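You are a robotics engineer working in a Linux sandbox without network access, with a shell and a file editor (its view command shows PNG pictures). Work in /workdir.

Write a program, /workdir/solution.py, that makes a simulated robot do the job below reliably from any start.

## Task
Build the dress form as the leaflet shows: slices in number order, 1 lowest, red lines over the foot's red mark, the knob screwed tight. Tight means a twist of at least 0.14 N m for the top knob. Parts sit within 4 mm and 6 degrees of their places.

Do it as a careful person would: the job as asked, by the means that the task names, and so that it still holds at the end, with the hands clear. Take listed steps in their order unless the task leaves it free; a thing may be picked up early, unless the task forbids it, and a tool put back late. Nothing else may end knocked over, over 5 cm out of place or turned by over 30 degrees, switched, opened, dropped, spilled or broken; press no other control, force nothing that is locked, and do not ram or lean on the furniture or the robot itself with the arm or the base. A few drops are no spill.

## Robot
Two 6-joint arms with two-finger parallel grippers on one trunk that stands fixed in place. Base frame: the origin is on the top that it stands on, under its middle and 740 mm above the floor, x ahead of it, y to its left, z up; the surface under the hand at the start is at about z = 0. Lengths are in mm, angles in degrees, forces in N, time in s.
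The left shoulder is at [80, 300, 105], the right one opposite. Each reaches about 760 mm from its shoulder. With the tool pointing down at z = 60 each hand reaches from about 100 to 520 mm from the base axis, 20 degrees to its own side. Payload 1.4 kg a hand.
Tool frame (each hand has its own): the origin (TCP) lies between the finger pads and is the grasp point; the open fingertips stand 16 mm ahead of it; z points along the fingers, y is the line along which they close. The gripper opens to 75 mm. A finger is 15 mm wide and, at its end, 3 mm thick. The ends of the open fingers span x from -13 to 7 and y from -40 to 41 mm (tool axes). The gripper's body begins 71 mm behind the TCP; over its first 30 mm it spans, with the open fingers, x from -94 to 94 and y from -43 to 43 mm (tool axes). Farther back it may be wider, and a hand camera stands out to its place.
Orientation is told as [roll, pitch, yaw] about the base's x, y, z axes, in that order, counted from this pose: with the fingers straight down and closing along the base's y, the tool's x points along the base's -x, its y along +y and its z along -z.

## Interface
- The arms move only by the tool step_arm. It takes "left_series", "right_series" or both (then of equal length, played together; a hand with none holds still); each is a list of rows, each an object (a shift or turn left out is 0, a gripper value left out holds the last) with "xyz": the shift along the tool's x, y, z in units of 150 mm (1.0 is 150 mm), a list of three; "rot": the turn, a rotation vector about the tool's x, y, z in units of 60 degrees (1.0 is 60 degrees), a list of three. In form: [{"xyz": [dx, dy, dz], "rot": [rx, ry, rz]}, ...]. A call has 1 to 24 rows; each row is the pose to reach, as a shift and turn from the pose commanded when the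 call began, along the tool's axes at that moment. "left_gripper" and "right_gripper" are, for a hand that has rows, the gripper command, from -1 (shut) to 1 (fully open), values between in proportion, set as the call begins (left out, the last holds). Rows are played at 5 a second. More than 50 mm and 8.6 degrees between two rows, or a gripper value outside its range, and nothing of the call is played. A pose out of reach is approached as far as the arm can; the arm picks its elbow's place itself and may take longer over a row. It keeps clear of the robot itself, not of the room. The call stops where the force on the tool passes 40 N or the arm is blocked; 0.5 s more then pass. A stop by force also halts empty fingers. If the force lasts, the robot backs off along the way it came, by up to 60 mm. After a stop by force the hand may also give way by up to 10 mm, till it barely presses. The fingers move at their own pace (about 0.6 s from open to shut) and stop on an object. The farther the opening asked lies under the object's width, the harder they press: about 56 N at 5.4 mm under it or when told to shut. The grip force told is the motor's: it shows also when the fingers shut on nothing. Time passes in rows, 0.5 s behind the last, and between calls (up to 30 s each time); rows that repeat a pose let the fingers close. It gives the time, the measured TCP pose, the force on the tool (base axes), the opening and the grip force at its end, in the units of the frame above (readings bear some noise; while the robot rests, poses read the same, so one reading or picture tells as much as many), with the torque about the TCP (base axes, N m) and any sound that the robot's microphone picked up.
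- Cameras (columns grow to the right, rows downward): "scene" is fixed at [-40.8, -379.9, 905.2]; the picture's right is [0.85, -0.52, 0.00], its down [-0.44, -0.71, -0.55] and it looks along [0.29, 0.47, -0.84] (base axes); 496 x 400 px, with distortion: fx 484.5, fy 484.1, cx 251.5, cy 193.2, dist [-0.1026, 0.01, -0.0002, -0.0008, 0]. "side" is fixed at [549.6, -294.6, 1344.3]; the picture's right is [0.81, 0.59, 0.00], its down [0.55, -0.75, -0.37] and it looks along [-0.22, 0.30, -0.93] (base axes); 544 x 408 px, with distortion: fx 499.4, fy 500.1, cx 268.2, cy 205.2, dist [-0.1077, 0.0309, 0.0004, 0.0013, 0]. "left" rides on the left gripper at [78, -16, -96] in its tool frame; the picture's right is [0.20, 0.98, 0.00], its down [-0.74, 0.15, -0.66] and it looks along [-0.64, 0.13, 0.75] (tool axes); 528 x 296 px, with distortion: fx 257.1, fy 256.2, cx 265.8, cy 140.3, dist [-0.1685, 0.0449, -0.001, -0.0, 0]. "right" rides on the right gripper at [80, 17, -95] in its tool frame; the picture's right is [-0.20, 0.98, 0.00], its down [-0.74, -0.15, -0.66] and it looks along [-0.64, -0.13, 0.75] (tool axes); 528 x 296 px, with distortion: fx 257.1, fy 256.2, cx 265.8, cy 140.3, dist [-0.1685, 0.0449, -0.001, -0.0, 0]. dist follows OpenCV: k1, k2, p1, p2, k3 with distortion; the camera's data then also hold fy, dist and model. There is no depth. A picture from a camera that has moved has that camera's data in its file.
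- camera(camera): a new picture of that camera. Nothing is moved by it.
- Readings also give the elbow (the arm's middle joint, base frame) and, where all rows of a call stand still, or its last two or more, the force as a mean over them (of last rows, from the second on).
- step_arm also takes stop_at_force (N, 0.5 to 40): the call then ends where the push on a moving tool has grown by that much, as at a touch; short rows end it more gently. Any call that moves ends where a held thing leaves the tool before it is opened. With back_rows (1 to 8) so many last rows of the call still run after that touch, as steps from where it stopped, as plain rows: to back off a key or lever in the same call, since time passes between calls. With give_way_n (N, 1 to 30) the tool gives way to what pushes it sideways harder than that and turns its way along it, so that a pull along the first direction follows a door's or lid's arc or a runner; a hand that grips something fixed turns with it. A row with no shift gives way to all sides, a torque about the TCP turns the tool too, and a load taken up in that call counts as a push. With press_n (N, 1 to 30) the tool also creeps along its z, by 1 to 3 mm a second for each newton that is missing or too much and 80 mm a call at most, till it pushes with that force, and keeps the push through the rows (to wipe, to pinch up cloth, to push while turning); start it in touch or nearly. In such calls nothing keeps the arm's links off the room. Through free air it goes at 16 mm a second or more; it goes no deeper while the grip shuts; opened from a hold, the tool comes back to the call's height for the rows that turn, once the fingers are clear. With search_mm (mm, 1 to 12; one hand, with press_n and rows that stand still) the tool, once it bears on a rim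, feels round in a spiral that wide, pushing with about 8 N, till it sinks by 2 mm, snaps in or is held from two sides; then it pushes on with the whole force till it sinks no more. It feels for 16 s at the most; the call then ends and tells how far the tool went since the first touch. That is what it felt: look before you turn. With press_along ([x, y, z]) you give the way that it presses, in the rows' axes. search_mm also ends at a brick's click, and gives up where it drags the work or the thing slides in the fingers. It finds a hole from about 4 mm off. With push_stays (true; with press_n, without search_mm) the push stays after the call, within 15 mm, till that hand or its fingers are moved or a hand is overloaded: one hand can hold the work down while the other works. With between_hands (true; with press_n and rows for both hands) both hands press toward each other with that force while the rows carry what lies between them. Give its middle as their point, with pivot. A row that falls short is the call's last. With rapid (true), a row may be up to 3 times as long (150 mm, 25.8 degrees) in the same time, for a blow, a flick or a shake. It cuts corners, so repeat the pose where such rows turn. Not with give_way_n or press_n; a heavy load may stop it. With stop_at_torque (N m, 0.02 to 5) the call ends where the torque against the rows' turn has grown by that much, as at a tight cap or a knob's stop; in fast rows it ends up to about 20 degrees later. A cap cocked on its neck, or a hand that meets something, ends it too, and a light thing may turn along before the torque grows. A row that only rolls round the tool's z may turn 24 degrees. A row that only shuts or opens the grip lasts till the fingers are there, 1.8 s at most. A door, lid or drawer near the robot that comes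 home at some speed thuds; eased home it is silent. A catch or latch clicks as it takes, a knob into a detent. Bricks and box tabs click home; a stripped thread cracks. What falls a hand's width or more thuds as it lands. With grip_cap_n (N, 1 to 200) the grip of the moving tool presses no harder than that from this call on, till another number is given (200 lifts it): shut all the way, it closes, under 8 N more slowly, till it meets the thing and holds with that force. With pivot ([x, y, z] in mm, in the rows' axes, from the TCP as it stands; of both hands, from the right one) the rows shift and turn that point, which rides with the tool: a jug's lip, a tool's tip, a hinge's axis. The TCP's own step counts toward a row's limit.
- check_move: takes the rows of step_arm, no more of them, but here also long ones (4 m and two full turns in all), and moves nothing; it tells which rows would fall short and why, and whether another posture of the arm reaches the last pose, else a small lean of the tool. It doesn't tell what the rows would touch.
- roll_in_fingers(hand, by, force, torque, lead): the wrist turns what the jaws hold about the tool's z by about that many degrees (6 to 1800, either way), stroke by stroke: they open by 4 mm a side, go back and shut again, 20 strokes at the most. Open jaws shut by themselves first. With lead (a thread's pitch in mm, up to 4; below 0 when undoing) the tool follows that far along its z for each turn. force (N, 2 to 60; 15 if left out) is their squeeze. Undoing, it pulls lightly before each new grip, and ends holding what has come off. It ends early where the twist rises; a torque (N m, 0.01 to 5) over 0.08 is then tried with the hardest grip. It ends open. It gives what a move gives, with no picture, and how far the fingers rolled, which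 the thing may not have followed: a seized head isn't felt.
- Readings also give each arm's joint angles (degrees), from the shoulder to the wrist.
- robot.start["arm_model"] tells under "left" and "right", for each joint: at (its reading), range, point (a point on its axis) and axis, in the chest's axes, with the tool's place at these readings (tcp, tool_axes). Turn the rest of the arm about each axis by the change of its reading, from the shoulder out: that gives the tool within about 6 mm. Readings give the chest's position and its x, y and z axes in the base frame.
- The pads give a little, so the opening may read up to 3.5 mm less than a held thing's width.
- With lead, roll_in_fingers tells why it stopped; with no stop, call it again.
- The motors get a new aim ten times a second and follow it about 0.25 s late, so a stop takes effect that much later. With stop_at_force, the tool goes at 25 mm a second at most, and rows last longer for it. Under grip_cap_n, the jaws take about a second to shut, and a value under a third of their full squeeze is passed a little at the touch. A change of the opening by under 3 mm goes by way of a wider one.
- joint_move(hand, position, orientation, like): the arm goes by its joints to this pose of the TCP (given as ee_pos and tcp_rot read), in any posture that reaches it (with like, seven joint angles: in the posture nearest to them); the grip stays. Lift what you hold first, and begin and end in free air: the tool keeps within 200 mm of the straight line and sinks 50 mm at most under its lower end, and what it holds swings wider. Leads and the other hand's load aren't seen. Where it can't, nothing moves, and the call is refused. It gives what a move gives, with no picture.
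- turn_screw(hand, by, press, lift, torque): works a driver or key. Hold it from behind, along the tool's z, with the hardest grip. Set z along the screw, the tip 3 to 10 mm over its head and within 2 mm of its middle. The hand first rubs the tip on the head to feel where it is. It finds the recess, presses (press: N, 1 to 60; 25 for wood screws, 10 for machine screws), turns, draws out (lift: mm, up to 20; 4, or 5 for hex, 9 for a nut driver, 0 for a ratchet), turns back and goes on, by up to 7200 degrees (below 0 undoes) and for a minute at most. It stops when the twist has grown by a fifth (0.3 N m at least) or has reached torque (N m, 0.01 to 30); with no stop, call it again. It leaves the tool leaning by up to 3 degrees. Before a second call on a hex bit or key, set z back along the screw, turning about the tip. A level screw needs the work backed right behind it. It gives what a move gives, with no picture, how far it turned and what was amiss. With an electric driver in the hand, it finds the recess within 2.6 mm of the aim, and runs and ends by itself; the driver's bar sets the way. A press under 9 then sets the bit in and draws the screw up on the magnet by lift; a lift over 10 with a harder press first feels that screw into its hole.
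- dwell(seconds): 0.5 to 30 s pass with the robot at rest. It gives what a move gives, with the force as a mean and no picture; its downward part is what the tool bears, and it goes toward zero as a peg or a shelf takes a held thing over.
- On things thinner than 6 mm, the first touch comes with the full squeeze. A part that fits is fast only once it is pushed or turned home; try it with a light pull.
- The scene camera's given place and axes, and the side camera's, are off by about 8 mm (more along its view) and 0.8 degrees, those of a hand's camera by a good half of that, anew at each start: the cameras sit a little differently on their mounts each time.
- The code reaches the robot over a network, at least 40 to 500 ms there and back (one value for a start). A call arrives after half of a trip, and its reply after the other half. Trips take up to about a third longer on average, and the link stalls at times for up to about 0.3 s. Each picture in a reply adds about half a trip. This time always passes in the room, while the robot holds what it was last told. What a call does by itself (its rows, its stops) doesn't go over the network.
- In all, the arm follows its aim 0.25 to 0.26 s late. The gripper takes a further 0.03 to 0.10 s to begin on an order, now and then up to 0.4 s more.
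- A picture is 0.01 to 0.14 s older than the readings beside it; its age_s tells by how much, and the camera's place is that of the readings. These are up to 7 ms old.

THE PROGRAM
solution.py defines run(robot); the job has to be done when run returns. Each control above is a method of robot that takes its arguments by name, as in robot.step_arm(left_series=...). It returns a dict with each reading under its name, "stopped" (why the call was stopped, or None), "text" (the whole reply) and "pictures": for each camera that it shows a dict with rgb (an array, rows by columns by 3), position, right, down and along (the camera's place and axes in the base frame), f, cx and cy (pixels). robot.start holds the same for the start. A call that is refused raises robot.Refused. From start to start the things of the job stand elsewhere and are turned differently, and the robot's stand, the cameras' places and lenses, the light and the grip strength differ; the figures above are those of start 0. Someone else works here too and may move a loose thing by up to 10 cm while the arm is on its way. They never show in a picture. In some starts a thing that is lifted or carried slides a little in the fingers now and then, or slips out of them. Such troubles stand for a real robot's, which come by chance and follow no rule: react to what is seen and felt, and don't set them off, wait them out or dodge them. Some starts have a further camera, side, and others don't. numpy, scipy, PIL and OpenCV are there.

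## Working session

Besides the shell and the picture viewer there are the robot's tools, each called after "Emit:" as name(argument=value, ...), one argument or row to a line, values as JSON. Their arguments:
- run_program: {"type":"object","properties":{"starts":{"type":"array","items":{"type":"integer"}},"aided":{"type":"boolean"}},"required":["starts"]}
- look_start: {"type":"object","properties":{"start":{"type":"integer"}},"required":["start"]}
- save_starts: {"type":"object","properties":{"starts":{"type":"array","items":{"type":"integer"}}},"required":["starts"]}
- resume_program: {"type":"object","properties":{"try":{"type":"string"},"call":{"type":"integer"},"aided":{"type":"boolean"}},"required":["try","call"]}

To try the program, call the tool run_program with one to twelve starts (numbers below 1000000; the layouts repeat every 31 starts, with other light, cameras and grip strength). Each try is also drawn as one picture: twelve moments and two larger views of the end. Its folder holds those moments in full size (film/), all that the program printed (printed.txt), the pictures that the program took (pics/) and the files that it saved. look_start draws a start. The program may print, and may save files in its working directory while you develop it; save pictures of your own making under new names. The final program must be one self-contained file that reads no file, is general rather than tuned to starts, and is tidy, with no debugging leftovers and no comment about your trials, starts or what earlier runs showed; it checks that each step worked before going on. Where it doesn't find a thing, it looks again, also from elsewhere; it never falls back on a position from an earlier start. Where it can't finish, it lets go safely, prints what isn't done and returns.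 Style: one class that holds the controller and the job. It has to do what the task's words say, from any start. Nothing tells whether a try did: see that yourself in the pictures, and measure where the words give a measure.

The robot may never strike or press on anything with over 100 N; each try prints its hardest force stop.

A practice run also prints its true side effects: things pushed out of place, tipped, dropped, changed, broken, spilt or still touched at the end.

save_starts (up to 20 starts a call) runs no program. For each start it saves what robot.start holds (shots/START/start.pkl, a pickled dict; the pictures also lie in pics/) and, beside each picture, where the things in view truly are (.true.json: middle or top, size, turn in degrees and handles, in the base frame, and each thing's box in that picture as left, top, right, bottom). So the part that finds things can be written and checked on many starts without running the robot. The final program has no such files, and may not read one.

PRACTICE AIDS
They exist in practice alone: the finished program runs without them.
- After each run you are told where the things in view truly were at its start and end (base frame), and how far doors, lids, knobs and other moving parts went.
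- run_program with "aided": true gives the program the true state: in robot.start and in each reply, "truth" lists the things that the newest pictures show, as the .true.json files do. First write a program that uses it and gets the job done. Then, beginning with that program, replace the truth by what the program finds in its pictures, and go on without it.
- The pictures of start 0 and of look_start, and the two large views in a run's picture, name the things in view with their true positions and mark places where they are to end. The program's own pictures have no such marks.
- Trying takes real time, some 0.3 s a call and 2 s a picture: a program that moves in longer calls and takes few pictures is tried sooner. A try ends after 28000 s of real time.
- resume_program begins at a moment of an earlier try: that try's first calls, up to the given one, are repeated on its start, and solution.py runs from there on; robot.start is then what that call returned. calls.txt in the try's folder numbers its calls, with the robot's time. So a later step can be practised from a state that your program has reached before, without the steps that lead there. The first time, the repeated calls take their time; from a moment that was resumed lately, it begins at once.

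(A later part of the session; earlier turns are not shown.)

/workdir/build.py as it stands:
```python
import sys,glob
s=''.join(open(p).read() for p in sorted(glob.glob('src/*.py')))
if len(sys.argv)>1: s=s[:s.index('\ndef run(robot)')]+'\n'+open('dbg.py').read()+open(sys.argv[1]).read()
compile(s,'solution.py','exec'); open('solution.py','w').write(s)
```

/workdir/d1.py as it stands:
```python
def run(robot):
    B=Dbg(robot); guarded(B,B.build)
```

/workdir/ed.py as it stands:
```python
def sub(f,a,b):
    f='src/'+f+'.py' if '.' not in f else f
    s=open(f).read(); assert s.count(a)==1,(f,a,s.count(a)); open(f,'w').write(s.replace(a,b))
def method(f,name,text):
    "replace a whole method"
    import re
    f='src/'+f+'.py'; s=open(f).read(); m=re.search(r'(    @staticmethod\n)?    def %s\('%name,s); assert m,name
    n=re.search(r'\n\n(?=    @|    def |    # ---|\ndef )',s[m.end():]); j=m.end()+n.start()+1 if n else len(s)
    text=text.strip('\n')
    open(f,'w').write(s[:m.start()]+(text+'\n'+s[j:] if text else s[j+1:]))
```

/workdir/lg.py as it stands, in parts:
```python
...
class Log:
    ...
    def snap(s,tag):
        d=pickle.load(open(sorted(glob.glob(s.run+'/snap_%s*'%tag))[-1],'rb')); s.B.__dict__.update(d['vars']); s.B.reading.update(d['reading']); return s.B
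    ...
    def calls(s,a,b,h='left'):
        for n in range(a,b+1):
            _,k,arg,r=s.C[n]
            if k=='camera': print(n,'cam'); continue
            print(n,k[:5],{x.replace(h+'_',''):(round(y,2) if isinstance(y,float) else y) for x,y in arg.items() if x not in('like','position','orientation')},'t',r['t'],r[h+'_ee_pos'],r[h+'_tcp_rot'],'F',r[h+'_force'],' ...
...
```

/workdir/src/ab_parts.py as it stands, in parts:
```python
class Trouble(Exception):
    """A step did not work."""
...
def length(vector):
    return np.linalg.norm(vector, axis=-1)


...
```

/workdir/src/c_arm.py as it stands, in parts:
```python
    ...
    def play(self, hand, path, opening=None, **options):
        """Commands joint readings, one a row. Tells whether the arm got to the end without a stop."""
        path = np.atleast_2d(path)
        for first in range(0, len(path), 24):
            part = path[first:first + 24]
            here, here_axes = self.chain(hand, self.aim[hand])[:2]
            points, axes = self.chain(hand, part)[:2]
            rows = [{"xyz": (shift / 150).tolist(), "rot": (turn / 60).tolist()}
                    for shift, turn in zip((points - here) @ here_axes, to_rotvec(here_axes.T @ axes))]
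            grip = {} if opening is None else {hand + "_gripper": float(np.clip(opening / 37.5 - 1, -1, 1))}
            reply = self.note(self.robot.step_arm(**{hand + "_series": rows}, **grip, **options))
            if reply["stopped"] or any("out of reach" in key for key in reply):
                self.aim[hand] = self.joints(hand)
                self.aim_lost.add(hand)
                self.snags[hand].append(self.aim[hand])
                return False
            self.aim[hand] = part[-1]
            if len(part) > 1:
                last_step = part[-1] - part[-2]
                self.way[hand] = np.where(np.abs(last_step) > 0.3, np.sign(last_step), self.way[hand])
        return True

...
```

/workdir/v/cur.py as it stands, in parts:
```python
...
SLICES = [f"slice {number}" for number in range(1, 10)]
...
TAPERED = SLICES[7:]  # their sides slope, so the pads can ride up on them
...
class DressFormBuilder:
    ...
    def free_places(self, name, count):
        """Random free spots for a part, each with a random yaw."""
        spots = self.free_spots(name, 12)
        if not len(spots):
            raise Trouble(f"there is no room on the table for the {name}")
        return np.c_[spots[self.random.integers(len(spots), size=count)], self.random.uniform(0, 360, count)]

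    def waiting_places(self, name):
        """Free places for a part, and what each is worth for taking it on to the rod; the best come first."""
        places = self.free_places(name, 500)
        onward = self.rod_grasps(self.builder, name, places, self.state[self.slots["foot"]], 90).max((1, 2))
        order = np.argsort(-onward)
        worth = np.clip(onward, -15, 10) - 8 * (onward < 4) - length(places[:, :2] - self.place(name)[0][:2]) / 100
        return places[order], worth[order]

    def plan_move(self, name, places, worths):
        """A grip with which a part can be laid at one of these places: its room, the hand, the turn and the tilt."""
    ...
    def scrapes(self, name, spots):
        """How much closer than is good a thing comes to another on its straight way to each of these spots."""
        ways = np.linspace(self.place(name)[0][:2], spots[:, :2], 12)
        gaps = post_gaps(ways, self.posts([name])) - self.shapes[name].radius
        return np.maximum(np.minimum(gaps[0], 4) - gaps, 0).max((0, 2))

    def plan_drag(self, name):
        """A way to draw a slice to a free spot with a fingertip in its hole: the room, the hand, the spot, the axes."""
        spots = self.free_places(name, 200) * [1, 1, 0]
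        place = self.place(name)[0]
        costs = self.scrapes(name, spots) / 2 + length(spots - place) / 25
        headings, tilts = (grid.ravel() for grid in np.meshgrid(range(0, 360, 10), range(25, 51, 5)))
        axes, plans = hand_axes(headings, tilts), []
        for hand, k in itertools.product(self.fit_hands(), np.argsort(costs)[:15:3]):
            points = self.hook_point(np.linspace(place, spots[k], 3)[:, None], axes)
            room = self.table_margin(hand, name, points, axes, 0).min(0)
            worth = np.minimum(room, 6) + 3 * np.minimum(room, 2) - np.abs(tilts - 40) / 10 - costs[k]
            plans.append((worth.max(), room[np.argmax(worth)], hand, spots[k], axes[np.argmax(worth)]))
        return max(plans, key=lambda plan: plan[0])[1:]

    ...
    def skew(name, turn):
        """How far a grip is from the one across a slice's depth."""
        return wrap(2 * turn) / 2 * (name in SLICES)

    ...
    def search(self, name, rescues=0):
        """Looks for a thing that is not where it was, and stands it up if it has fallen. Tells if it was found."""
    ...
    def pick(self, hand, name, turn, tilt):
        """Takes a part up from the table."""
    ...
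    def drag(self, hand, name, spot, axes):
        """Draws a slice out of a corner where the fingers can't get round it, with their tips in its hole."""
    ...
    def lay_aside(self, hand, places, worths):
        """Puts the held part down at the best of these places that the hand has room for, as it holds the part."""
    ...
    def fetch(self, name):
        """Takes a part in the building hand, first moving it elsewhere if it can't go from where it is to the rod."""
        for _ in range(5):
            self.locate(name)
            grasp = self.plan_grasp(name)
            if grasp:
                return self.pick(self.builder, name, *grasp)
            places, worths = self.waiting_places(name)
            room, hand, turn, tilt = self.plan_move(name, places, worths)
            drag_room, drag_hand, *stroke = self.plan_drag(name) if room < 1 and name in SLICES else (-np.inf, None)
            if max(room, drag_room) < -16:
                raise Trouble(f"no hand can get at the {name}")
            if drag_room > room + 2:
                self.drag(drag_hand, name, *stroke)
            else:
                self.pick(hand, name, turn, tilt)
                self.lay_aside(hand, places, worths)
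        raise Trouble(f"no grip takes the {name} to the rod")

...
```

```bash
cd /workdir; grep -v "  see " runs/034_start50/detail.txt | sed -n '/===== slice 2/,/===== slice 4/p' | cut -c1-170; grep -v "  see " runs/034_start53/detail.txt | sed -n '/===== slice 9/,/===== fit/p' | cut -c1-170
```

```text
146 ===== slice 2
146 drag left slice 2 [468. 316.   0.] [487.9 326.1  91.8]
156    settle 4 2.8
165 find slice 2 True [477.4 321.3  92.3] None
173 find slice 2 True [477.6 321.1  92.2] None
173 drag left slice 2 [468. 332.   0.] [477.6 321.1  92.2]
181    settle 2 0.9
190 find slice 2 True [475.9 326.2  91.4] None
198 find slice 2 True [476.1 326.2  91.4] None
198 pick left slice 2 345 35.0 [476.1 326.2  91.4]
204    settle 1 0.3
207    load sc 0.57 ag 0.71 moved [ 2.8 -0.6 -2.2] [1.8 0.4 1.3] tilt 0.4 true 0 w 58.0
207 put left [468.  324.  324.1]
209    load sc 0.64 ag 0.78 moved [ 1.1 -0.1 -1. ] [1.3 0.2 1.5] tilt 1.0 true 1 w 57.1
214 pick left slice 2 0 32.0 [467.9 324.7 324.5]
219    settle 0 0.3
222    load sc 0.67 ag 0.77 moved [ 0.3  0.4 -0.3] [-0.   0.5  0.1] tilt 1.3 true 1 w 55.0
224    load sc 0.61 ag 0.71 moved [-0.1  0.1  0.1] [ 0.1 -0.1  0.1] tilt 0.4 true 0 w 55.0
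229    settle 4 0.7
230    lower 238 (0, 0, 0) True [ 0.   0.3 -1.6]
231    lower 223 (0, 0, 0) True [ 0.3  0.2 -0.2]
232    lower 165 (0, 0, 0) True [0.1 0.3 1.3]
236 ===== slice 3
236 pick right slice 3 150 20.0 [169.5 162.6 287.4]
247    settle 4 1.5
250    load sc 0.62 ag 0.72 moved [ 1.9 -3.  -0.1] [ 2.3  1.9 16.3] tilt 4.3 true 4 w 53.5
250 put right [172.  124.  235.5]
252    load sc 0.63 ag 0.74 moved [ 0.3  0.  -0.2] [ 0.1  0.2 -0.1] tilt 0.6 true 0 w 53.5
257 pick left slice 3 0 32.0 [171.2 125.1 236. ]
265    settle 0 0.5
274 find slice 3 True [172.  126.5 235.1] None
282 find slice 3 True [172.  126.1 235.1] None
282 pick left slice 3 0 38.0 [172.  126.1 235.1]
288    settle 1 0.8
291    load sc 0.64 ag 0.72 moved [-0.3  0.1  0.7] [ 0.3  0.2 -0.5] tilt 0.9 true 1 w 52.1
293    load sc 0.63 ag 0.67 moved [ 0.4  0.  -0.4] [ 0.1  0.1 -0.3] tilt 0.5 true 0 w 52.1
295    load sc 0.62 ag 0.66 moved [-0.1  0.   0.2] [ 0. -0.  0.] tilt 0.3 true 0 w 52.1
297    settle 1 0.7
298    lower 238 (0, 0, 0) True [ 0.  -0.8 -0.5]
299    lower 223 (0, 0, 0) True [-0.2  0.1  1.2]
300    lower 165 (0, 0, 0) True [ 0.6  0.2 -2. ]
304 ===== slice 4
452 ===== slice 9
452 pick left slice 9 180 20.0 [190.1 183.7 167.6]
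458    settle 1 0.7
461    load sc 0.71 ag 0.78 moved [-0.2  0.2 -0.2] [-0.6 -0.3  0.6] tilt 0.7 true 1 w 40.6
461 put left [228.  196.  103.8]
463    load sc 0.77 ag 0.87 moved [ 0.1  0.1 -0.1] [-0.4 -0.   0.2] tilt 0.8 true 0 w 40.6
468 pick left slice 9 180 32.0 [227.2 197.6 103.9]
474    settle 1 0.9
477    load sc 0.67 ag 0.72 moved [-1.   0.7 -0.1] [-0.7 -0.1  0.8] tilt 0.8 true 1 w 40.5
479    load sc 0.61 ag 0.60 moved [ 0.3  0.1 -0.2] [-0.1  0.2 -0.1] tilt 0.5 true 0 w 40.5
483    settle 3 0.7
484    lower 238 (0, 0, 0) False [1.7 0.5 5.6]
486    load sc 0.64 ag 0.61 moved [-0.2 -0.   0.3] [ 0.3  0.  -0. ] tilt 1.7 true 2 w 40.5
489    settle 2 0.4
490    lower 238 (0, 0, 0) False [-0.5 -0.5 11.3]
492    load sc 0.63 ag 0.62 moved [ 0.1  0.  -0.1] [-0.2 -0.1  0.2] tilt 2.3 true 2 w 40.5
493    settle 0 0.4
494    lower 238 (-2, 0, 0) False [-0.8 -0.8 11.1]
496    load sc 0.64 ag 0.63 moved [-0.1 -0.   0.1] [ 0.1 -0.  -0.2] tilt 2.3 true 2 w 40.5
501    settle 4 0.9
502    lower 238 (2, 0, 0) True [ 2.5 -0.4  0.2]
503    lower 223 (2, 0, 0) True [ 2.2 -0.5 -0.2]
504    lower 198 (2, 0, 0) True [2.4 0.2 0.3]
507 ===== neck
507 pick left neck 320 32.0 [434.7 -19.9  -0.2]
512    settle 0 0.9
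515    load sc 0.66 ag 0.65 moved [-1.1 -0.  -1. ] [ 0.1 -0.2 -0.3] tilt 0.5 true 1 w 24.8
517    load sc 0.79 ag 0.74 moved [ 0.2  0.1 -0. ] [ 0.   0.5 -0. ] tilt 0.2 true 0 w 24.8
518    settle 0 0.2
519    lower 238 (0, 0, 0) True [ 0.2 -0.6 -0.2]
520    lower 223 (0, 0, 0) True [-0.2 -0.6 -0.3]
521    lower 216 (0, 0, 0) True [-0.1 -0.5  0.4]
524 ===== collar
524 pick left collar 340 32.0 [466.1 166.1  -0.3]
532    settle 3 0.8
543 find collar True [469.  172.3  -1.2] 0.6342317290397896
551 find collar True [468.7 172.2  -1.1] 0.6342317290397896
551 pick left collar 320 32.0 [468.7 172.2  -1.1]
560    settle 4 1.5
563    load sc 0.79 ag 0.85 moved [-0.2  2.  -0.3] [ 0.4  0.1 -0.2] tilt 1.1 true 1 w 28.7
565    load sc 0.69 ag 0.70 moved [ 0.1 -0.2 -0.2] [ 0.4 -0.  -0.2] tilt 0.6 true 0 w 28.7
569    settle 3 0.4
570    lower 238 (0, 0, 0) True [0.6 0.7 0. ]
571    lower 232 (0, 0, 0) True [ 0.8 -0.1  1.9]
572    lower 234 (0, 0, 0) True [ 0.7 -0.2  0.3]
575 ===== fit_knob
```

```bash
cd /workdir; grep -v "  see " runs/034_start50/detail.txt | sed -n '/===== slice 4/,/===== slice 5/p' | cut -c1-170; python3 - <<'EOF'
from lg import *
L=Log('034_start50'); L.calls(305,322,'left'); print(L.C[311][3]['stopped']); print(L.C[311][3]['text'][:600])
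EOF
grep -v "  see " runs/034_start52/detail.txt | sed -n '/===== slice 4/,/===== slice 5/p' | cut -c1-170;  grep -v "  see " runs/034_start45/detail.txt | sed -n '/===== slice 3/,/===== slice 4/p' | cut -c1-170
```

```text
304 ===== slice 4
304 pick left slice 4 135 0.0 [212.7 374.6 199.1]
310    settle 1 0.4
313    load sc 0.54 ag 0.73 moved [-18.3  -0.1  -2.4] [-0.7 -0.  38.8] tilt 0.3 true 2 w 42.2
313 put left [316.  356.   94.9]
316    load sc 0.63 ag 0.83 moved [-1.7  0.8  1.4] [-0.6 -0.7 -0.3] tilt 1.0 true 2 w 42.2
321 pick left slice 4 0 32.0 [314.6 356.7  95.6]
327    settle 0 0.6
330    load sc 0.68 ag 0.76 moved [ 0.5  1.1 -0.5] [0.  0.  0.1] tilt 0.4 true 0 w 44.5
332    load sc 0.68 ag 0.77 moved [ 0.1 -0.1 -0. ] [0.4 0.2 0.3] tilt 0.1 true 1 w 44.5
334    load sc 0.68 ag 0.77 moved [ 0.  0. -0.] [-0.1  0.  -0. ] tilt 0.2 true 1 w 44.5
336    settle 1 0.4
337    lower 238 (0, 0, 0) True [ 0.3  0.5 -0.4]
338    lower 223 (0, 0, 0) True [-0.2  0.3  0.6]
339    lower 165 (0, 0, 0) True [0.  0.2 0.4]
343 ===== slice 5
305 step_ {'gripper': 1.0} t 637.5 [213.3, 382.2, 79.3] [3.5, 0.1, -24.2] F [1.8, -0.2, 2.2] w 72.9 
306 cam
307 step_ {} t 640.1 [209.3, 382.4, 44.9] [3.0, 0.7, -24.1] F [-0.2, -1.2, -0.5] w 72.9 
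308 cam
309 step_ {} t 642.9 [211.4, 382.2, 20.7] [3.6, 0.2, -24.3] F [-0.6, 0.1, -0.2] w 72.9 
310 step_ {} t 644.1 [211.4, 381.9, 18.9] [3.7, 0.2, -24.3] F [0.0, 1.7, 2.3] w 72.9 
311 step_ {'gripper': -1.0, 'grip_cap_n': 20} t 647.0 [210.4, 381.5, 19.2] [3.3, 0.5, -24.5] F [-0.2, 1.0, -0.1] w 42.2 stopped in row 1 (left hand): the held thing left the tool; the commanded pose is now the measured one
312 step_ {} t 649.1 [211.3, 381.4, 76.8] [3.1, 0.7, -24.3] F [1.1, 0.2, -0.5] w 42.2 
313 cam
314 step_ {} t 653.4 [316.4, 383.0, 78.0] [1.0, 3.1, -89.2] F [-1.4, 0.1, -1.5] w 42.2 
315 joint {'hand': 'left'} t 654.5 [317.1, 381.8, 78.0] [1.1, 3.2, -89.4] F [-1.0, 0.6, -1.2] w 42.2 
316 cam
317 step_ {} t 656.9 [315.9, 383.1, 29.7] [0.3, 3.6, -90.2] F [0.5, -0.2, 0.3] w 42.2 
318 step_ {} t 658.4 [317.0, 383.0, 20.9] [0.4, 4.4, -90.1] F [-0.3, -0.2, 1.9] w 42.2 
319 step_ {'gripper': 1.0, 'grip_cap_n': 200} t 660.3 [304.2, 383.4, 22.6] [-2.4, 4.6, -90.1] F [-2.7, -0.6, 6.0] w 74.8 
320 step_ {} t 662.4 [312.9, 381.6, 80.7] [-1.6, 4.7, -90.1] F [0.8, 0.8, -0.2] w 75.0 
321 cam
322 step_ {'gripper': 0.74} t 670.4 [302.2, 355.6, 85.5] [13.1, -22.6, 64.8] F [1.0, 1.0, -0.1] w 65.1 
stopped in row 1 (left hand): the held thing left the tool; the commanded pose is now the measured one
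t: 647.0
left_ee_pos: [210.4, 381.5, 19.2]
left_tcp_rot: [3.3, 0.5, -24.5]
left_force: [-0.2, 1.0, -0.1]
left_mean force: [0.05, 0.21, 1.56]
left_ft_torque: [-0.01, -0.04, -0.07]
left_grip_width: 42.2
left_gripper_force: 16.4
left_joint angles: [-16.0, -12.4, 0.0, 140.5, 50.1, 92.8, -40.6]
left_elbow: [25.1, 289.7, 363.1]
right_ee_pos: [243.2, -616.8, 352.0]
right_tcp_rot: [0.4, -54.9, -60.5]
right_force: [-0.2, 0.5, -0.5]
right_mean force: [0.15, -0.05, 0.02]
right_ft_torque: [0.06, 0.0, 0.01]
right_grip_width: 75.0
right_gripper_force: 0.0
right_joint angles: [-60.0, -4.8, 0.0, 69.8, 60.1, 9
236 ===== slice 4
236 pick left slice 4 165 0.0 [127.8 178.6 179. ]
244    settle 3 1.0
247 put left [172. 188.  73.]
258 find slice 4 True [133.5 182.5 159.7] None
270 find slice 4 True [133.  182.1 159.6] None
270 pick left slice 4 180 10.0 [133.  182.1 159.6]
279    settle 4 1.3
282    load sc 0.63 ag 0.81 moved [-0.7 -0.   0.2] [ 0.2 -1.   0.5] tilt 0.8 true 0 w 45.2
282 put left [180.  188.  208.2]
284    load sc 0.63 ag 0.83 moved [ 0.4  0.1 -0.3] [-0.5  0.4  0.1] tilt 0.8 true 1 w 45.2
289 pick left slice 4 180 32.0 [179.2 188.5 209.2]
295    settle 1 1.0
298    load sc 0.72 ag 0.84 moved [-0.2  0.5 -1. ] [-1.2 -0.1 -0.1] tilt 1.3 true 1 w 44.9
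300    load sc 0.69 ag 0.70 moved [-0.2  0.   0.1] [ 0.3 -0.1  0.1] tilt 0.1 true 0 w 44.9
304    settle 3 0.5
305    lower 238 (0, 0, 0) True [-0.6  0.9  0.3]
306    lower 223 (0, 0, 0) True [ 1.  -0.1 -0.6]
307    lower 165 (0, 0, 0) True [1.1 0.1 1.7]
311 ===== slice 5
162 ===== slice 3
162 pick left slice 3 0 -9.0 [166.7 135.2 176.2]
167 pick right slice 3 180 20.0 [167.9 134.3 176. ]
176    settle 0 0.9
179    load sc 0.68 ag 0.78 moved [-0.6  0.  -1.2] [-0.7  0.3  0.4] tilt 0.5 true 0 w 52.7
179 put right [148.  108.  256.6]
181    load sc 0.67 ag 0.79 moved [ 0. -0. -0.] [-0.  0.  0.] tilt 0.4 true 0 w 52.7
186 pick left slice 3 0 35.0 [146.9 108.4 256.8]
195    settle 2 0.7
198    load sc 0.72 ag 0.81 moved [-0.3  1.5  0.3] [ 0.3 -0.1  0.4] tilt 0.3 true 0 w 52.4
200    load sc 0.68 ag 0.74 moved [ 0.3  0.1 -0. ] [ 0.1  0.1 -0.4] tilt 0.4 true 0 w 52.4
202    load sc 0.67 ag 0.72 moved [ 0.1 -0.  -0.1] [0.1 0.  0.2] tilt 0.1 true 0 w 52.0
204    settle 1 0.4
205    lower 238 (0, 0, 0) True [-0.1  0.  -0.4]
206    lower 223 (0, 0, 0) True [-0.2  0.3 -0.1]
207    lower 165 (0, 0, 0) True [ 0.3  0.3 -0.1]
211 ===== slice 4
```

```bash
cd /workdir; cat > /tmp/e8.py <<'EOF'
from ed import *
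sub('c_arm','''                self.snags[hand].append(self.aim[hand])
''','''                if "left the tool" not in str(reply["stopped"]):
                    self.snags[hand].append(self.aim[hand])
''')
sub('f_plan','''    def plan_drag(self, name):
        """A way to draw a slice to a free spot with a fingertip in its hole: the room, the hand, the spot, the axes."""
        spots = self.free_places(name, 200) * [1, 1, 0]
        place = self.place(name)[0]
        costs = self.scrapes(name, spots) / 2 + length(spots - place) / 25
''','''    def plan_drag(self, name, places, worths):
        """A way to draw a slice toward these places with a fingertip in its hole: room, hand, spot and tool axes."""
        place, spots = self.place(name)[0], places * [1, 1, 0]
        costs = self.scrapes(name, spots) / 2 + np.abs(length(spots - place) - 70) / 15 - worths / 4
''')
sub('g_job','''            drag_room, drag_hand, *stroke = self.plan_drag(name) if room < 1 and name in SLICES else (-np.inf, None)
            if max(room, drag_room) < -16:
                raise Trouble(f"no hand can get at the {name}")
            if drag_room > room + 2:
                self.drag(drag_hand, name, *stroke)
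            else:
                self.pick(hand, name, turn, tilt)
                self.lay_aside(hand, places, worths)
''','''            if room < 1 and name in SLICES:
                drag_room, drag_hand, spot, axes = self.plan_drag(name, places, worths)
                if drag_room > max(room + 2, -16):
                    self.drag(drag_hand, name, spot, axes)
                    continue
            if room < -16:
                raise Trouble(f"no hand can get at the {name}")
            self.pick(hand, name, turn, tilt)
            self.lay_aside(hand, places, worths)
''')
EOF
python3 /tmp/e8.py; cat > t41.py <<'EOF'
from lg import *
for run,tag,name in(('034_start50','slice2','slice 2'),('034_start56','slice2','slice 2'),('034_start59','slice3','slice 3'),('028_start48','slice9','slice 9')):
    L=Log(run); B=L.snap(tag)
    for k in range(2):
        PL,W=B.waiting_places(name); r,h,s,a=B.plan_drag(name,PL,W); print(run,B.place(name)[0],B.plan_move(name,PL,W),'%.1f'%r,h,s,'scrape %.0f'%B.scrapes(name,s[None])[0])
EOF
python3 t41.py; python3 - <<'EOF'
import glob,re,collections
S=collections.defaultdict(lambda:[0,0])
for f in glob.glob('/workdir/runs/0[23][2-8]_*/detail.txt'):
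    if not re.search('/0(22|28|34)_',f): continue
    L=[l for l in open(f) if '  see ' not in l and 'settle' not in l]
    for a,b in zip(L,L[1:]):
        m=re.match(r'\d+ pick \w+ slice (\d) (\d+)',a)
        if m:
            sk=abs((int(m[2])+90)%180-90); k=(sk,'T' if m[1] in'89' else ''); S[k][0]+=1; S[k][1]+='load' not in b
print(sorted(S.items()))
EOF
```

```text
034_start50 [487.87 326.1    0.  ] (np.float64(-10.248776919706984), 'left', 180, np.float64(20.0)) 26.5 left [428. 364.   0.] scrape 0
034_start50 [487.87 326.1    0.  ] (np.float64(-10.705517338647496), 'left', 0, np.float64(10.0)) 26.5 left [444. 380.   0.] scrape 0
034_start56 [191.96 349.63   0.  ] (np.float64(-11.696470184030893), 'left', 0, np.float64(-9.0)) 7.2 left [380. 276.   0.] scrape 0
034_start56 [191.96 349.63   0.  ] (np.float64(-11.696470184030893), 'left', 0, np.float64(-9.0)) 6.6 left [404. 292.   0.] scrape 0
034_start59 [151.35 271.64   0.  ] (np.float64(-9.337066067888358), 'left', 210, np.float64(-9.0)) -0.6 right [220. 268.   0.] scrape 0
034_start59 [151.35 271.64   0.  ] (np.float64(-9.337066067888358), 'left', 210, np.float64(-9.0)) -0.6 right [220. 268.   0.] scrape 0
028_start48 [139.71 263.42   0.  ] (np.float64(-13.0), 'left', 0, np.float64(-18.0)) 8.6 right [172. 164.   0.] scrape 0
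028_start48 [139.71 263.42   0.  ] (np.float64(-13.0), 'left', 0, np.float64(-18.0)) 5.1 right [212. 212.   0.] scrape 0
[((0, ''), [322, 13]), ((0, 'T'), [102, 10]), ((15, ''), [7, 1]), ((15, 'T'), [2, 1]), ((30, ''), [7, 0]), ((30, 'T'), [3, 1]), ((45, ''), [7, 0]), ((45, 'T'), [1, 1]), ((60, ''), [1, 0])]
```

```bash
cd /workdir; cat > /tmp/e9.py <<'EOF'
from ed import *
sub('g_job','            if room < 1 and name in SLICES:\n','            if name in SLICES and room < 1 or name in TAPERED and self.skew(name, turn):\n')
sub('g_job','drag_room > max(room + 2, -16)','drag_room > np.clip(room + 2, -16, 2)')
sub('f_plan','np.linspace(place, spots[k], 3)','np.linspace(place, spots[k], 5)')
EOF
python3 /tmp/e9.py; python3 build.py d1.py; rm -rf v/src_035; cp -r src v/src_035
```

```text
(no output)
```

Emit:
run_program(
  starts=[55,57,60,61,72,79,81],
  aided=true,
)

```text
start 55: the program ran to its end; ended at 1418 s after 787 calls; force stops 0; side effects: none; picture: runs/035_start55/film.png
truly, at the start (base frame, mm): dress form foot middle [160.0, 144.0, 125.0], turned -42.0 degrees; turned stem middle [474.0, 156.0, 16.0], turned -85.0 degrees; hem plate middle [479.0, 433.0, 5.0], turned -97.0 degrees; number one slice middle [299.0, -14.0, 9.0], turned 2.0 degrees; number two slice middle [369.0, 344.0, 9.0], turned -9.0 degrees; number three slice middle [245.0, 271.0, 9.0], turned -2.0 degrees; number four slice middle [246.0, 372.0, 9.0], turned 151.0 degrees; number five slice middle [370.0, -127.0, 9.0], turned -87.0 degrees; number six slice middle [517.0, -125.0, 9.0], turned 53.0 degrees; number seven slice middle [126.0, -20.0, 9.0], turned 47.0 degrees; number eight slice middle [353.0, 246.0, 9.0], turned -160.0 degrees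; number nine slice middle [376.0, 157.0, 9.0], turned 8.0 degrees; pale neck middle [471.0, -41.0, 9.0], turned 167.0 degrees; brass collar middle [376.0, -36.0, 5.0], turned 78.0 degrees; top knob middle [174.0, -116.0, 14.0], turned 19.0 degrees; peg rail middle [330.0, -294.0, 22.0], turned 0.0 degrees
truly, at the end (base frame, mm): dress form foot middle [168.0, 98.0, 125.0], turned -61.0 degrees; turned stem middle [167.0, 98.0, 36.0], turned -135.0 degrees; hem plate middle [167.0, 98.0, 56.0], turned 103.0 degrees; number one slice middle [169.0, 99.0, 69.0], turned -61.0 degrees; number two slice middle [169.0, 99.0, 86.0], turned -61.0 degrees; number three slice middle [169.0, 99.0, 103.0], turned -61.0 degrees; number four slice middle [168.0, 98.0, 120.0], turned -59.0 degrees; number five slice middle [167.0, 98.0, 137.0], turned -60.0 degrees; number six slice middle [165.0, 96.0, 154.0], turned -60.0 degrees; number seven slice middle [165.0, 97.0, 171.0], turned -59.0 degrees; number eight slice middle [166.0, 97.0, 188.0], turned -59.0 degrees; number nine slice middle [169.0, 99.0, 205.0], turned -60.0 degrees; pale neck middle [168.0, 98.0, 222.0], turned 133.0 degrees; brass collar middle [168.0, 98.0, 236.0], turned 50.0 degrees; top knob middle [168.0, 98.0, 255.0], turned 13.0 degrees; stepped cheek middle [305.0, -715.0, 84.0], turned -90.0 degrees
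found 15 missing set() hands ['left', 'right'] off {}
  !call 67 None ["row 1 (row 1: the arm can't take that pose from this posture; short by"]
The dress form is built and its knob is tight.
picks/blocks  set:0/0 stm:1/0 hee:1/0 sl1:2/0 sl2:1/0 sl3:2/0 sl4:2/0 sl5:1/0 sl6:2/0 sl7:2/0 sl8:2/0 sl9:2/0 nek:1/0 cor:1/0 fib:1/0 calls 787 t 1418.1 twists [0.07, 0.15, 0.17, 0.3, 0.36]

start 57: the program ran to its end; ended at 1506 s after 956 calls; force stops 0; side effects: none; picture: runs/035_start57/film.png
truly, at the start (base frame, mm): dress form foot middle [330.0, 153.0, 125.0], turned -95.0 degrees; turned stem middle [414.0, 278.0, 16.0], turned 70.0 degrees; hem plate middle [516.0, 416.0, 5.0], turned 110.0 degrees; number one slice middle [354.0, 22.0, 9.0], turned 175.0 degrees; number two slice middle [400.0, 380.0, 9.0], turned 70.0 degrees; number three slice middle [161.0, 213.0, 9.0], turned -96.0 degrees; number four slice middle [196.0, 358.0, 9.0], turned -171.0 degrees; number five slice middle [239.0, -14.0, 9.0], turned 92.0 degrees; number six slice middle [481.0, -83.0, 9.0], turned 92.0 degrees; number seven slice middle [223.0, -109.0, 9.0], turned -163.0 degrees; number eight slice middle [302.0, 275.0, 9.0], turned -166.0 degrees; number nine slice middle [489.0, 245.0, 9.0], turned 82.0 degrees; pale neck middle [455.0, 17.0, 9.0], turned 22.0 degrees; brass collar middle [409.0, -95.0, 5.0], turned 43.0 degrees; top knob middle [384.0, -43.0, 14.0], turned 164.0 degrees; peg rail middle [330.0, -294.0, 22.0], turned 0.0 degrees
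truly, at the end (base frame, mm): dress form foot middle [333.0, 157.0, 125.0], turned 161.0 degrees; turned stem middle [333.0, 157.0, 36.0], turned 138.0 degrees; hem plate middle [333.0, 157.0, 56.0], turned -37.0 degrees; number one slice middle [333.0, 156.0, 69.0], turned 162.0 degrees; number two slice middle [332.0, 156.0, 86.0], turned 162.0 degrees; number three slice middle [333.0, 156.0, 103.0], turned 161.0 degrees; number four slice middle [334.0, 158.0, 120.0], turned 161.0 degrees; number five slice middle [334.0, 158.0, 137.0], turned 162.0 degrees; number six slice middle [334.0, 161.0, 154.0], turned 162.0 degrees; number seven slice middle [334.0, 160.0, 171.0], turned 162.0 degrees; number eight slice middle [334.0, 159.0, 188.0], turned 162.0 degrees; number nine slice middle [333.0, 156.0, 205.0], turned 162.0 degrees; pale neck middle [333.0, 157.0, 222.0], turned 1.0 degrees; brass collar middle [333.0, 157.0, 236.0], turned 52.0 degrees; top knob middle [333.0, 157.0, 255.0], turned 174.0 degrees; stepped cheek middle [305.0, -715.0, 84.0], turned -90.0 degrees
found 15 missing set() hands ['left', 'right'] off {}
the stem is not where it was; trying again
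  !call 256 stopped in row 1 (right hand): the held thing left the tool; the comma []
  !call 278 stopped in row 6 (left hand): the held thing left the tool; the comman []
the slice 3 slipped out of the fingers; trying again
  !call 324 stopped in row 6 (left hand): the held thing left the tool; the comman []
the fingers missed the slice 4; trying again
  drag slice 9
  drag slice 9
The dress form is built and its knob is tight.
picks/blocks  set:0/0 stm:2/0 hee:2/0 sl1:1/0 sl2:2/0 sl3:3/0 sl4:3/0 sl5:1/0 sl6:2/0 sl7:1/0 sl8:1/0 sl9:2/0 nek:1/0 cor:1/0 fib:1/0 calls 956 t 1506.4 twists [0.08, 0.03, 0.18, 0.18, 0.35]

start 60: the program ran to its end; ended at 1452 s after 901 calls; force stops 0; side effects: none; picture: runs/035_start60/film.png
truly, at the start (base frame, mm): dress form foot middle [305.0, 100.0, 125.0], turned -90.0 degrees; turned stem middle [423.0, 207.0, 16.0], turned 29.0 degrees; hem plate middle [285.0, 232.0, 5.0], turned 95.0 degrees; number one slice middle [353.0, 5.0, 9.0], turned 0.0 degrees; number two slice middle [420.0, 298.0, 9.0], turned 61.0 degrees; number three slice middle [166.0, 195.0, 9.0], turned -30.0 degrees; number four slice middle [211.0, 327.0, 9.0], turned 178.0 degrees; number five slice middle [273.0, -180.0, 9.0], turned 53.0 degrees; number six slice middle [465.0, -151.0, 9.0], turned -34.0 degrees; number seven slice middle [103.0, -70.0, 9.0], turned -61.0 degrees; number eight slice middle [175.0, 52.0, 9.0], turned 109.0 degrees; number nine slice middle [488.0, 66.0, 9.0], turned 84.0 degrees; pale neck middle [365.0, 207.0, 9.0], turned 49.0 degrees; brass collar middle [269.0, -38.0, 5.0], turned 63.0 degrees; top knob middle [351.0, -90.0, 14.0], turned -73.0 degrees; peg rail middle [330.0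, -276.0, 22.0], turned 0.0 degrees
truly, at the end (base frame, mm): dress form foot middle [311.0, 90.0, 125.0], turned -75.0 degrees; turned stem middle [311.0, 90.0, 36.0], turned -18.0 degrees; hem plate middle [311.0, 90.0, 56.0], turned 38.0 degrees; number one slice middle [312.0, 90.0, 69.0], turned -75.0 degrees; number two slice middle [313.0, 90.0, 86.0], turned -75.0 degrees; number three slice middle [312.0, 90.0, 103.0], turned -75.0 degrees; number four slice middle [311.0, 90.0, 120.0], turned -74.0 degrees; number five slice middle [310.0, 90.0, 137.0], turned -74.0 degrees; number six slice middle [308.0, 89.0, 154.0], turned -73.0 degrees; number seven slice middle [309.0, 89.0, 171.0], turned -74.0 degrees; number eight slice middle [309.0, 90.0, 188.0], turned -74.0 degrees; number nine slice middle [312.0, 90.0, 205.0], turned -75.0 degrees; pale neck middle [312.0, 90.0, 222.0], turned 15.0 degrees; brass collar middle [312.0, 90.0, 236.0], turned 61.0 degrees; top knob middle [311.0, 90.0, 255.0], turned -77.0 degrees; folded yellow t-shirt middle [316.0, 551.0, 30.0], turned -89.0 degrees
found 15 missing set() hands ['left', 'right'] off {}
  !call 417 stopped in row 5 (right hand): the held thing left the tool; the comma []
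the slice 8 slipped out of the fingers; trying again
  drag slice 9
  drag slice 9
The dress form is built and its knob is tight.
picks/blocks  set:0/0 stm:1/0 hee:1/0 sl1:1/0 sl2:1/0 sl3:2/0 sl4:2/0 sl5:2/0 sl6:2/0 sl7:2/0 sl8:2/0 sl9:2/0 nek:1/0 cor:1/0 fib:1/0 calls 901 t 1451.6 twists [0.07, 0.07, 0.15, 0.29, 0.47]

start 61: the program ran to its end; ended at 1451 s after 894 calls; force stops 0; side effects: none; picture: runs/035_start61/film.png
truly, at the start (base frame, mm): dress form foot middle [197.0, 29.0, 125.0], turned -153.0 degrees; turned stem middle [545.0, 290.0, 16.0], turned 178.0 degrees; hem plate middle [477.0, 132.0, 5.0], turned 158.0 degrees; number one slice middle [334.0, -15.0, 9.0], turned -14.0 degrees; number two slice middle [371.0, 279.0, 9.0], turned 101.0 degrees; number three slice middle [188.0, 155.0, 9.0], turned -169.0 degrees; number four slice middle [254.0, 270.0, 9.0], turned 152.0 degrees; number five slice middle [199.0, -254.0, 9.0], turned -163.0 degrees; number six slice middle [463.0, -127.0, 9.0], turned -11.0 degrees; number seven slice middle [254.0, -151.0, 9.0], turned -78.0 degrees; number eight slice middle [375.0, 146.0, 9.0], turned 165.0 degrees; number nine slice middle [449.0, 31.0, 9.0], turned -6.0 degrees; pale neck middle [183.0, -105.0, 9.0], turned 139.0 degrees; brass collar middle [496.0, -35.0, 5.0], turned 112.0 degrees; top knob middle [389.0, -243.0, 14.0], turned 72.0 degrees; peg rail middle [330.0, -326.0, 22.0], turned 0.0 degrees
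truly, at the end (base frame, mm): dress form foot middle [197.0, 26.0, 125.0], turned -133.0 degrees; turned stem middle [196.0, 25.0, 36.0], turned 112.0 degrees; hem plate middle [198.0, 26.0, 56.0], turned -178.0 degrees; number one slice middle [198.0, 25.0, 69.0], turned -133.0 degrees; number two slice middle [198.0, 25.0, 86.0], turned -133.0 degrees; number three slice middle [198.0, 25.0, 103.0], turned -133.0 degrees; number four slice middle [197.0, 26.0, 120.0], turned -133.0 degrees; number five slice middle [196.0, 27.0, 137.0], turned -133.0 degrees; number six slice middle [194.0, 28.0, 154.0], turned -134.0 degrees; number seven slice middle [195.0, 28.0, 171.0], turned -134.0 degrees; number eight slice middle [195.0, 27.0, 188.0], turned -134.0 degrees; number nine slice middle [197.0, 25.0, 205.0], turned -133.0 degrees; pale neck middle [197.0, 25.0, 222.0], turned 115.0 degrees; brass collar middle [197.0, 25.0, 236.0], turned 148.0 degrees; top knob middle [197.0, 26.0, 255.0], turned 126.0 degrees; folded yellow t-shirt middle [316.0, 501.0, 30.0], turned -89.0 degrees
found 15 missing set() hands ['left', 'right'] off {}
  !call 471 stopped in row 4 (left hand): the held thing left the tool; the comman []
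the slice 9 slipped out of the fingers; trying again
  !call 499 stopped in row 4 (left hand): the held thing left the tool; the comman []
the slice 9 slipped out of the fingers; trying again
The dress form is built and its knob is tight.
picks/blocks  set:0/0 stm:2/1 hee:1/0 sl1:2/0 sl2:2/0 sl3:1/0 sl4:2/0 sl5:2/0 sl6:2/0 sl7:1/0 sl8:2/0 sl9:4/0 nek:1/0 cor:1/0 fib:1/0 calls 894 t 1451.3 twists [0.03, 0.04, 0.13, 0.23, 0.32]

start 72: the program ran to its end; ended at 1382 s after 828 calls; force stops 0; side effects: none; picture: runs/035_start72/film.png
truly, at the start (base frame, mm): dress form foot middle [314.0, 351.0, 125.0], turned -89.0 degrees; turned stem middle [135.0, 602.0, 16.0], turned -53.0 degrees; hem plate middle [252.0, 631.0, 5.0], turned -46.0 degrees; number one slice middle [421.0, 239.0, 9.0], turned 76.0 degrees; number two slice middle [442.0, 583.0, 9.0], turned 163.0 degrees; number three slice middle [347.0, 490.0, 9.0], turned -177.0 degrees; number four slice middle [222.0, 486.0, 9.0], turned 160.0 degrees; number five slice middle [148.0, 371.0, 9.0], turned 18.0 degrees; number six slice middle [370.0, 70.0, 9.0], turned 23.0 degrees; number seven slice middle [197.0, 74.0, 9.0], turned 124.0 degrees; number eight slice middle [497.0, 448.0, 9.0], turned 89.0 degrees; number nine slice middle [418.0, 388.0, 9.0], turned -95.0 degrees; pale neck middle [277.0, 175.0, 9.0], turned -10.0 degrees; brass collar middle [498.0, 178.0, 5.0], turned -52.0 degrees; top knob middle [317.0, 235.0, 14.0], turned 171.0 degrees; name bar middle [455.0, -340.0, 11.0], turned -90.0 degrees
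truly, at the end (base frame, mm): dress form foot middle [311.0, 360.0, 125.0], turned -161.0 degrees; turned stem middle [311.0, 360.0, 36.0], turned -102.0 degrees; hem plate middle [312.0, 360.0, 56.0], turned -139.0 degrees; number one slice middle [311.0, 359.0, 69.0], turned -160.0 degrees; number two slice middle [312.0, 359.0, 86.0], turned -160.0 degrees; number three slice middle [311.0, 359.0, 103.0], turned -160.0 degrees; number four slice middle [311.0, 360.0, 120.0], turned -160.0 degrees; number five slice middle [311.0, 361.0, 137.0], turned -160.0 degrees; number six slice middle [310.0, 363.0, 154.0], turned -161.0 degrees; number seven slice middle [310.0, 363.0, 171.0], turned -161.0 degrees; number eight slice middle [311.0, 362.0, 188.0], turned -161.0 degrees; number nine slice middle [312.0, 359.0, 205.0], turned -160.0 degrees; pale neck middle [311.0, 360.0, 222.0], turned -42.0 degrees; brass collar middle [311.0, 360.0, 236.0], turned -95.0 degrees; top knob middle [311.0, 360.0, 255.0], turned 171.0 degrees; stepped cheek middle [305.0, -567.0, 84.0], turned -90.0 degrees
found 15 missing set() hands ['left', 'right'] off {'slice 6': 8}
the stem is not where it was; trying again
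  drag slice 5
  !call 245 None ["row 3 (row 3: the arm would meet the robot's body; short by 15.0 mm an"]
the left arm was stopped; trying again
  drag slice 8
  drag slice 8
  drag slice 8
The dress form is built and its knob is tight.
picks/blocks  set:0/0 stm:2/0 hee:1/0 sl1:1/0 sl2:1/0 sl3:1/0 sl4:1/0 sl5:2/0 sl6:2/0 sl7:2/0 sl8:2/0 sl9:1/0 nek:1/0 cor:1/0 fib:1/0 calls 828 t 1382.4 twists [0.08, 0.02, 0.17, 0.19, 0.4]

start 79: the program ran to its end; ended at 1769 s after 919 calls; force stops 0; side effects: none; picture: runs/035_start79/film.png
truly, at the start (base frame, mm): dress form foot middle [354.0, 53.0, 125.0], turned -84.0 degrees; turned stem middle [470.0, 193.0, 16.0], turned 32.0 degrees; hem plate middle [438.0, 279.0, 5.0], turned 157.0 degrees; number one slice middle [243.0, -72.0, 9.0], turned 88.0 degrees; number two slice middle [347.0, 288.0, 9.0], turned 71.0 degrees; number three slice middle [133.0, 108.0, 9.0], turned 161.0 degrees; number four slice middle [238.0, 178.0, 9.0], turned 177.0 degrees; number five slice middle [120.0, -52.0, 9.0], turned -80.0 degrees; number six slice middle [420.0, -156.0, 9.0], turned 69.0 degrees; number seven slice middle [198.0, -215.0, 9.0], turned -167.0 degrees; number eight slice middle [364.0, 159.0, 9.0], turned 172.0 degrees; number nine slice middle [146.0, 265.0, 9.0], turned -87.0 degrees; pale neck middle [338.0, -143.0, 9.0], turned -22.0 degrees; brass collar middle [511.0, -227.0, 5.0], turned 177.0 degrees; top knob middle [221.0, 42.0, 14.0], turned 117.0 degrees; peg rail middle [330.0, -326.0, 22.0], turned 0.0 degrees
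truly, at the end (base frame, mm): dress form foot middle [362.0, 61.0, 125.0], turned -95.0 degrees; turned stem middle [363.0, 61.0, 36.0], turned 10.0 degrees; hem plate middle [362.0, 61.0, 56.0], turned 82.0 degrees; number one slice middle [363.0, 61.0, 69.0], turned -94.0 degrees; number two slice middle [363.0, 61.0, 86.0], turned -94.0 degrees; number three slice middle [363.0, 61.0, 103.0], turned -93.0 degrees; number four slice middle [361.0, 61.0, 120.0], turned -93.0 degrees; number five slice middle [361.0, 61.0, 137.0], turned -93.0 degrees; number six slice middle [358.0, 61.0, 154.0], turned -92.0 degrees; number seven slice middle [359.0, 61.0, 171.0], turned -93.0 degrees; number eight slice middle [360.0, 61.0, 188.0], turned -92.0 degrees; number nine slice middle [363.0, 61.0, 205.0], turned -93.0 degrees; pale neck middle [363.0, 61.0, 222.0], turned -35.0 degrees; brass collar middle [362.0, 61.0, 236.0], turned 110.0 degrees; top knob middle [362.0, 61.0, 255.0], turned 105.0 degrees; folded yellow t-shirt middle [316.0, 501.0, 30.0], turned -89.0 degrees
found 15 missing set() hands ['left', 'right'] off {}
  !call 368 stopped in row 10 (right hand): the held thing left the tool; the comm []
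the slice 7 slipped out of the fingers; trying again
  drag slice 9
the collar slipped out of the fingers; trying again
  !call 560 stopped in row 1 (right hand): the held thing left the tool; the comma []
the collar slipped out of the fingers; trying again
  !call 587 stopped in row 1 (left hand): the held thing left the tool; the comman []
The dress form is built and its knob is tight.
picks/blocks  set:0/0 stm:1/0 hee:1/0 sl1:2/1 sl2:1/0 sl3:2/0 sl4:2/0 sl5:1/0 sl6:2/0 sl7:2/0 sl8:2/0 sl9:2/0 nek:1/0 cor:3/0 fib:1/0 calls 919 t 1768.4 twists [0.17, 0.21, 0.28, 0.15, 0.36]

start 81: the program ran to its end; ended at 1349 s after 797 calls; force stops 0; side effects: none; picture: runs/035_start81/film.png
truly, at the start (base frame, mm): dress form foot middle [302.0, 115.0, 125.0], turned -73.0 degrees; turned stem middle [419.0, 336.0, 16.0], turned 7.0 degrees; hem plate middle [341.0, 341.0, 5.0], turned 7.0 degrees; number one slice middle [155.0, 37.0, 9.0], turned -138.0 degrees; number two slice middle [490.0, 324.0, 9.0], turned 92.0 degrees; number three slice middle [174.0, 162.0, 9.0], turned -73.0 degrees; number four slice middle [216.0, 374.0, 9.0], turned -161.0 degrees; number five slice middle [255.0, 285.0, 9.0], turned 92.0 degrees; number six slice middle [457.0, 41.0, 9.0], turned -179.0 degrees; number seven slice middle [158.0, -93.0, 9.0], turned -109.0 degrees; number eight slice middle [379.0, 250.0, 9.0], turned 175.0 degrees; number nine slice middle [448.0, 147.0, 9.0], turned -41.0 degrees; pale neck middle [235.0, -63.0, 9.0], turned -169.0 degrees; brass collar middle [372.0, -88.0, 5.0], turned 54.0 degrees; top knob middle [464.0, -39.0, 14.0], turned -156.0 degrees; peg rail middle [330.0, -294.0, 22.0], turned 0.0 degrees
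truly, at the end (base frame, mm): dress form foot middle [301.0, 112.0, 125.0], turned -65.0 degrees; turned stem middle [302.0, 112.0, 36.0], turned -49.0 degrees; hem plate middle [301.0, 111.0, 56.0], turned -43.0 degrees; number one slice middle [302.0, 112.0, 69.0], turned -65.0 degrees; number two slice middle [302.0, 112.0, 86.0], turned -64.0 degrees; number three slice middle [302.0, 112.0, 103.0], turned -64.0 degrees; number four slice middle [300.0, 111.0, 120.0], turned -63.0 degrees; number five slice middle [300.0, 111.0, 137.0], turned -64.0 degrees; number six slice middle [298.0, 110.0, 154.0], turned -63.0 degrees; number seven slice middle [298.0, 110.0, 171.0], turned -63.0 degrees; number eight slice middle [299.0, 111.0, 188.0], turned -63.0 degrees; number nine slice middle [302.0, 112.0, 205.0], turned -63.0 degrees; pale neck middle [302.0, 112.0, 222.0], turned -160.0 degrees; brass collar middle [301.0, 111.0, 236.0], turned 54.0 degrees; top knob middle [301.0, 112.0, 255.0], turned 142.0 degrees; folded yellow t-shirt middle [316.0, 601.0, 30.0], turned -89.0 degrees
found 15 missing set() hands ['left', 'right'] off {}
  drag slice 2
The dress form is built and its knob is tight.
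picks/blocks  set:0/0 stm:1/0 hee:1/0 sl1:1/0 sl2:2/0 sl3:2/0 sl4:2/0 sl5:2/0 sl6:2/0 sl7:1/0 sl8:2/0 sl9:1/0 nek:1/0 cor:1/0 fib:1/0 calls 797 t 1348.5 twists [0.11, 0.06, 0.06, 0.22, 0.34]
```

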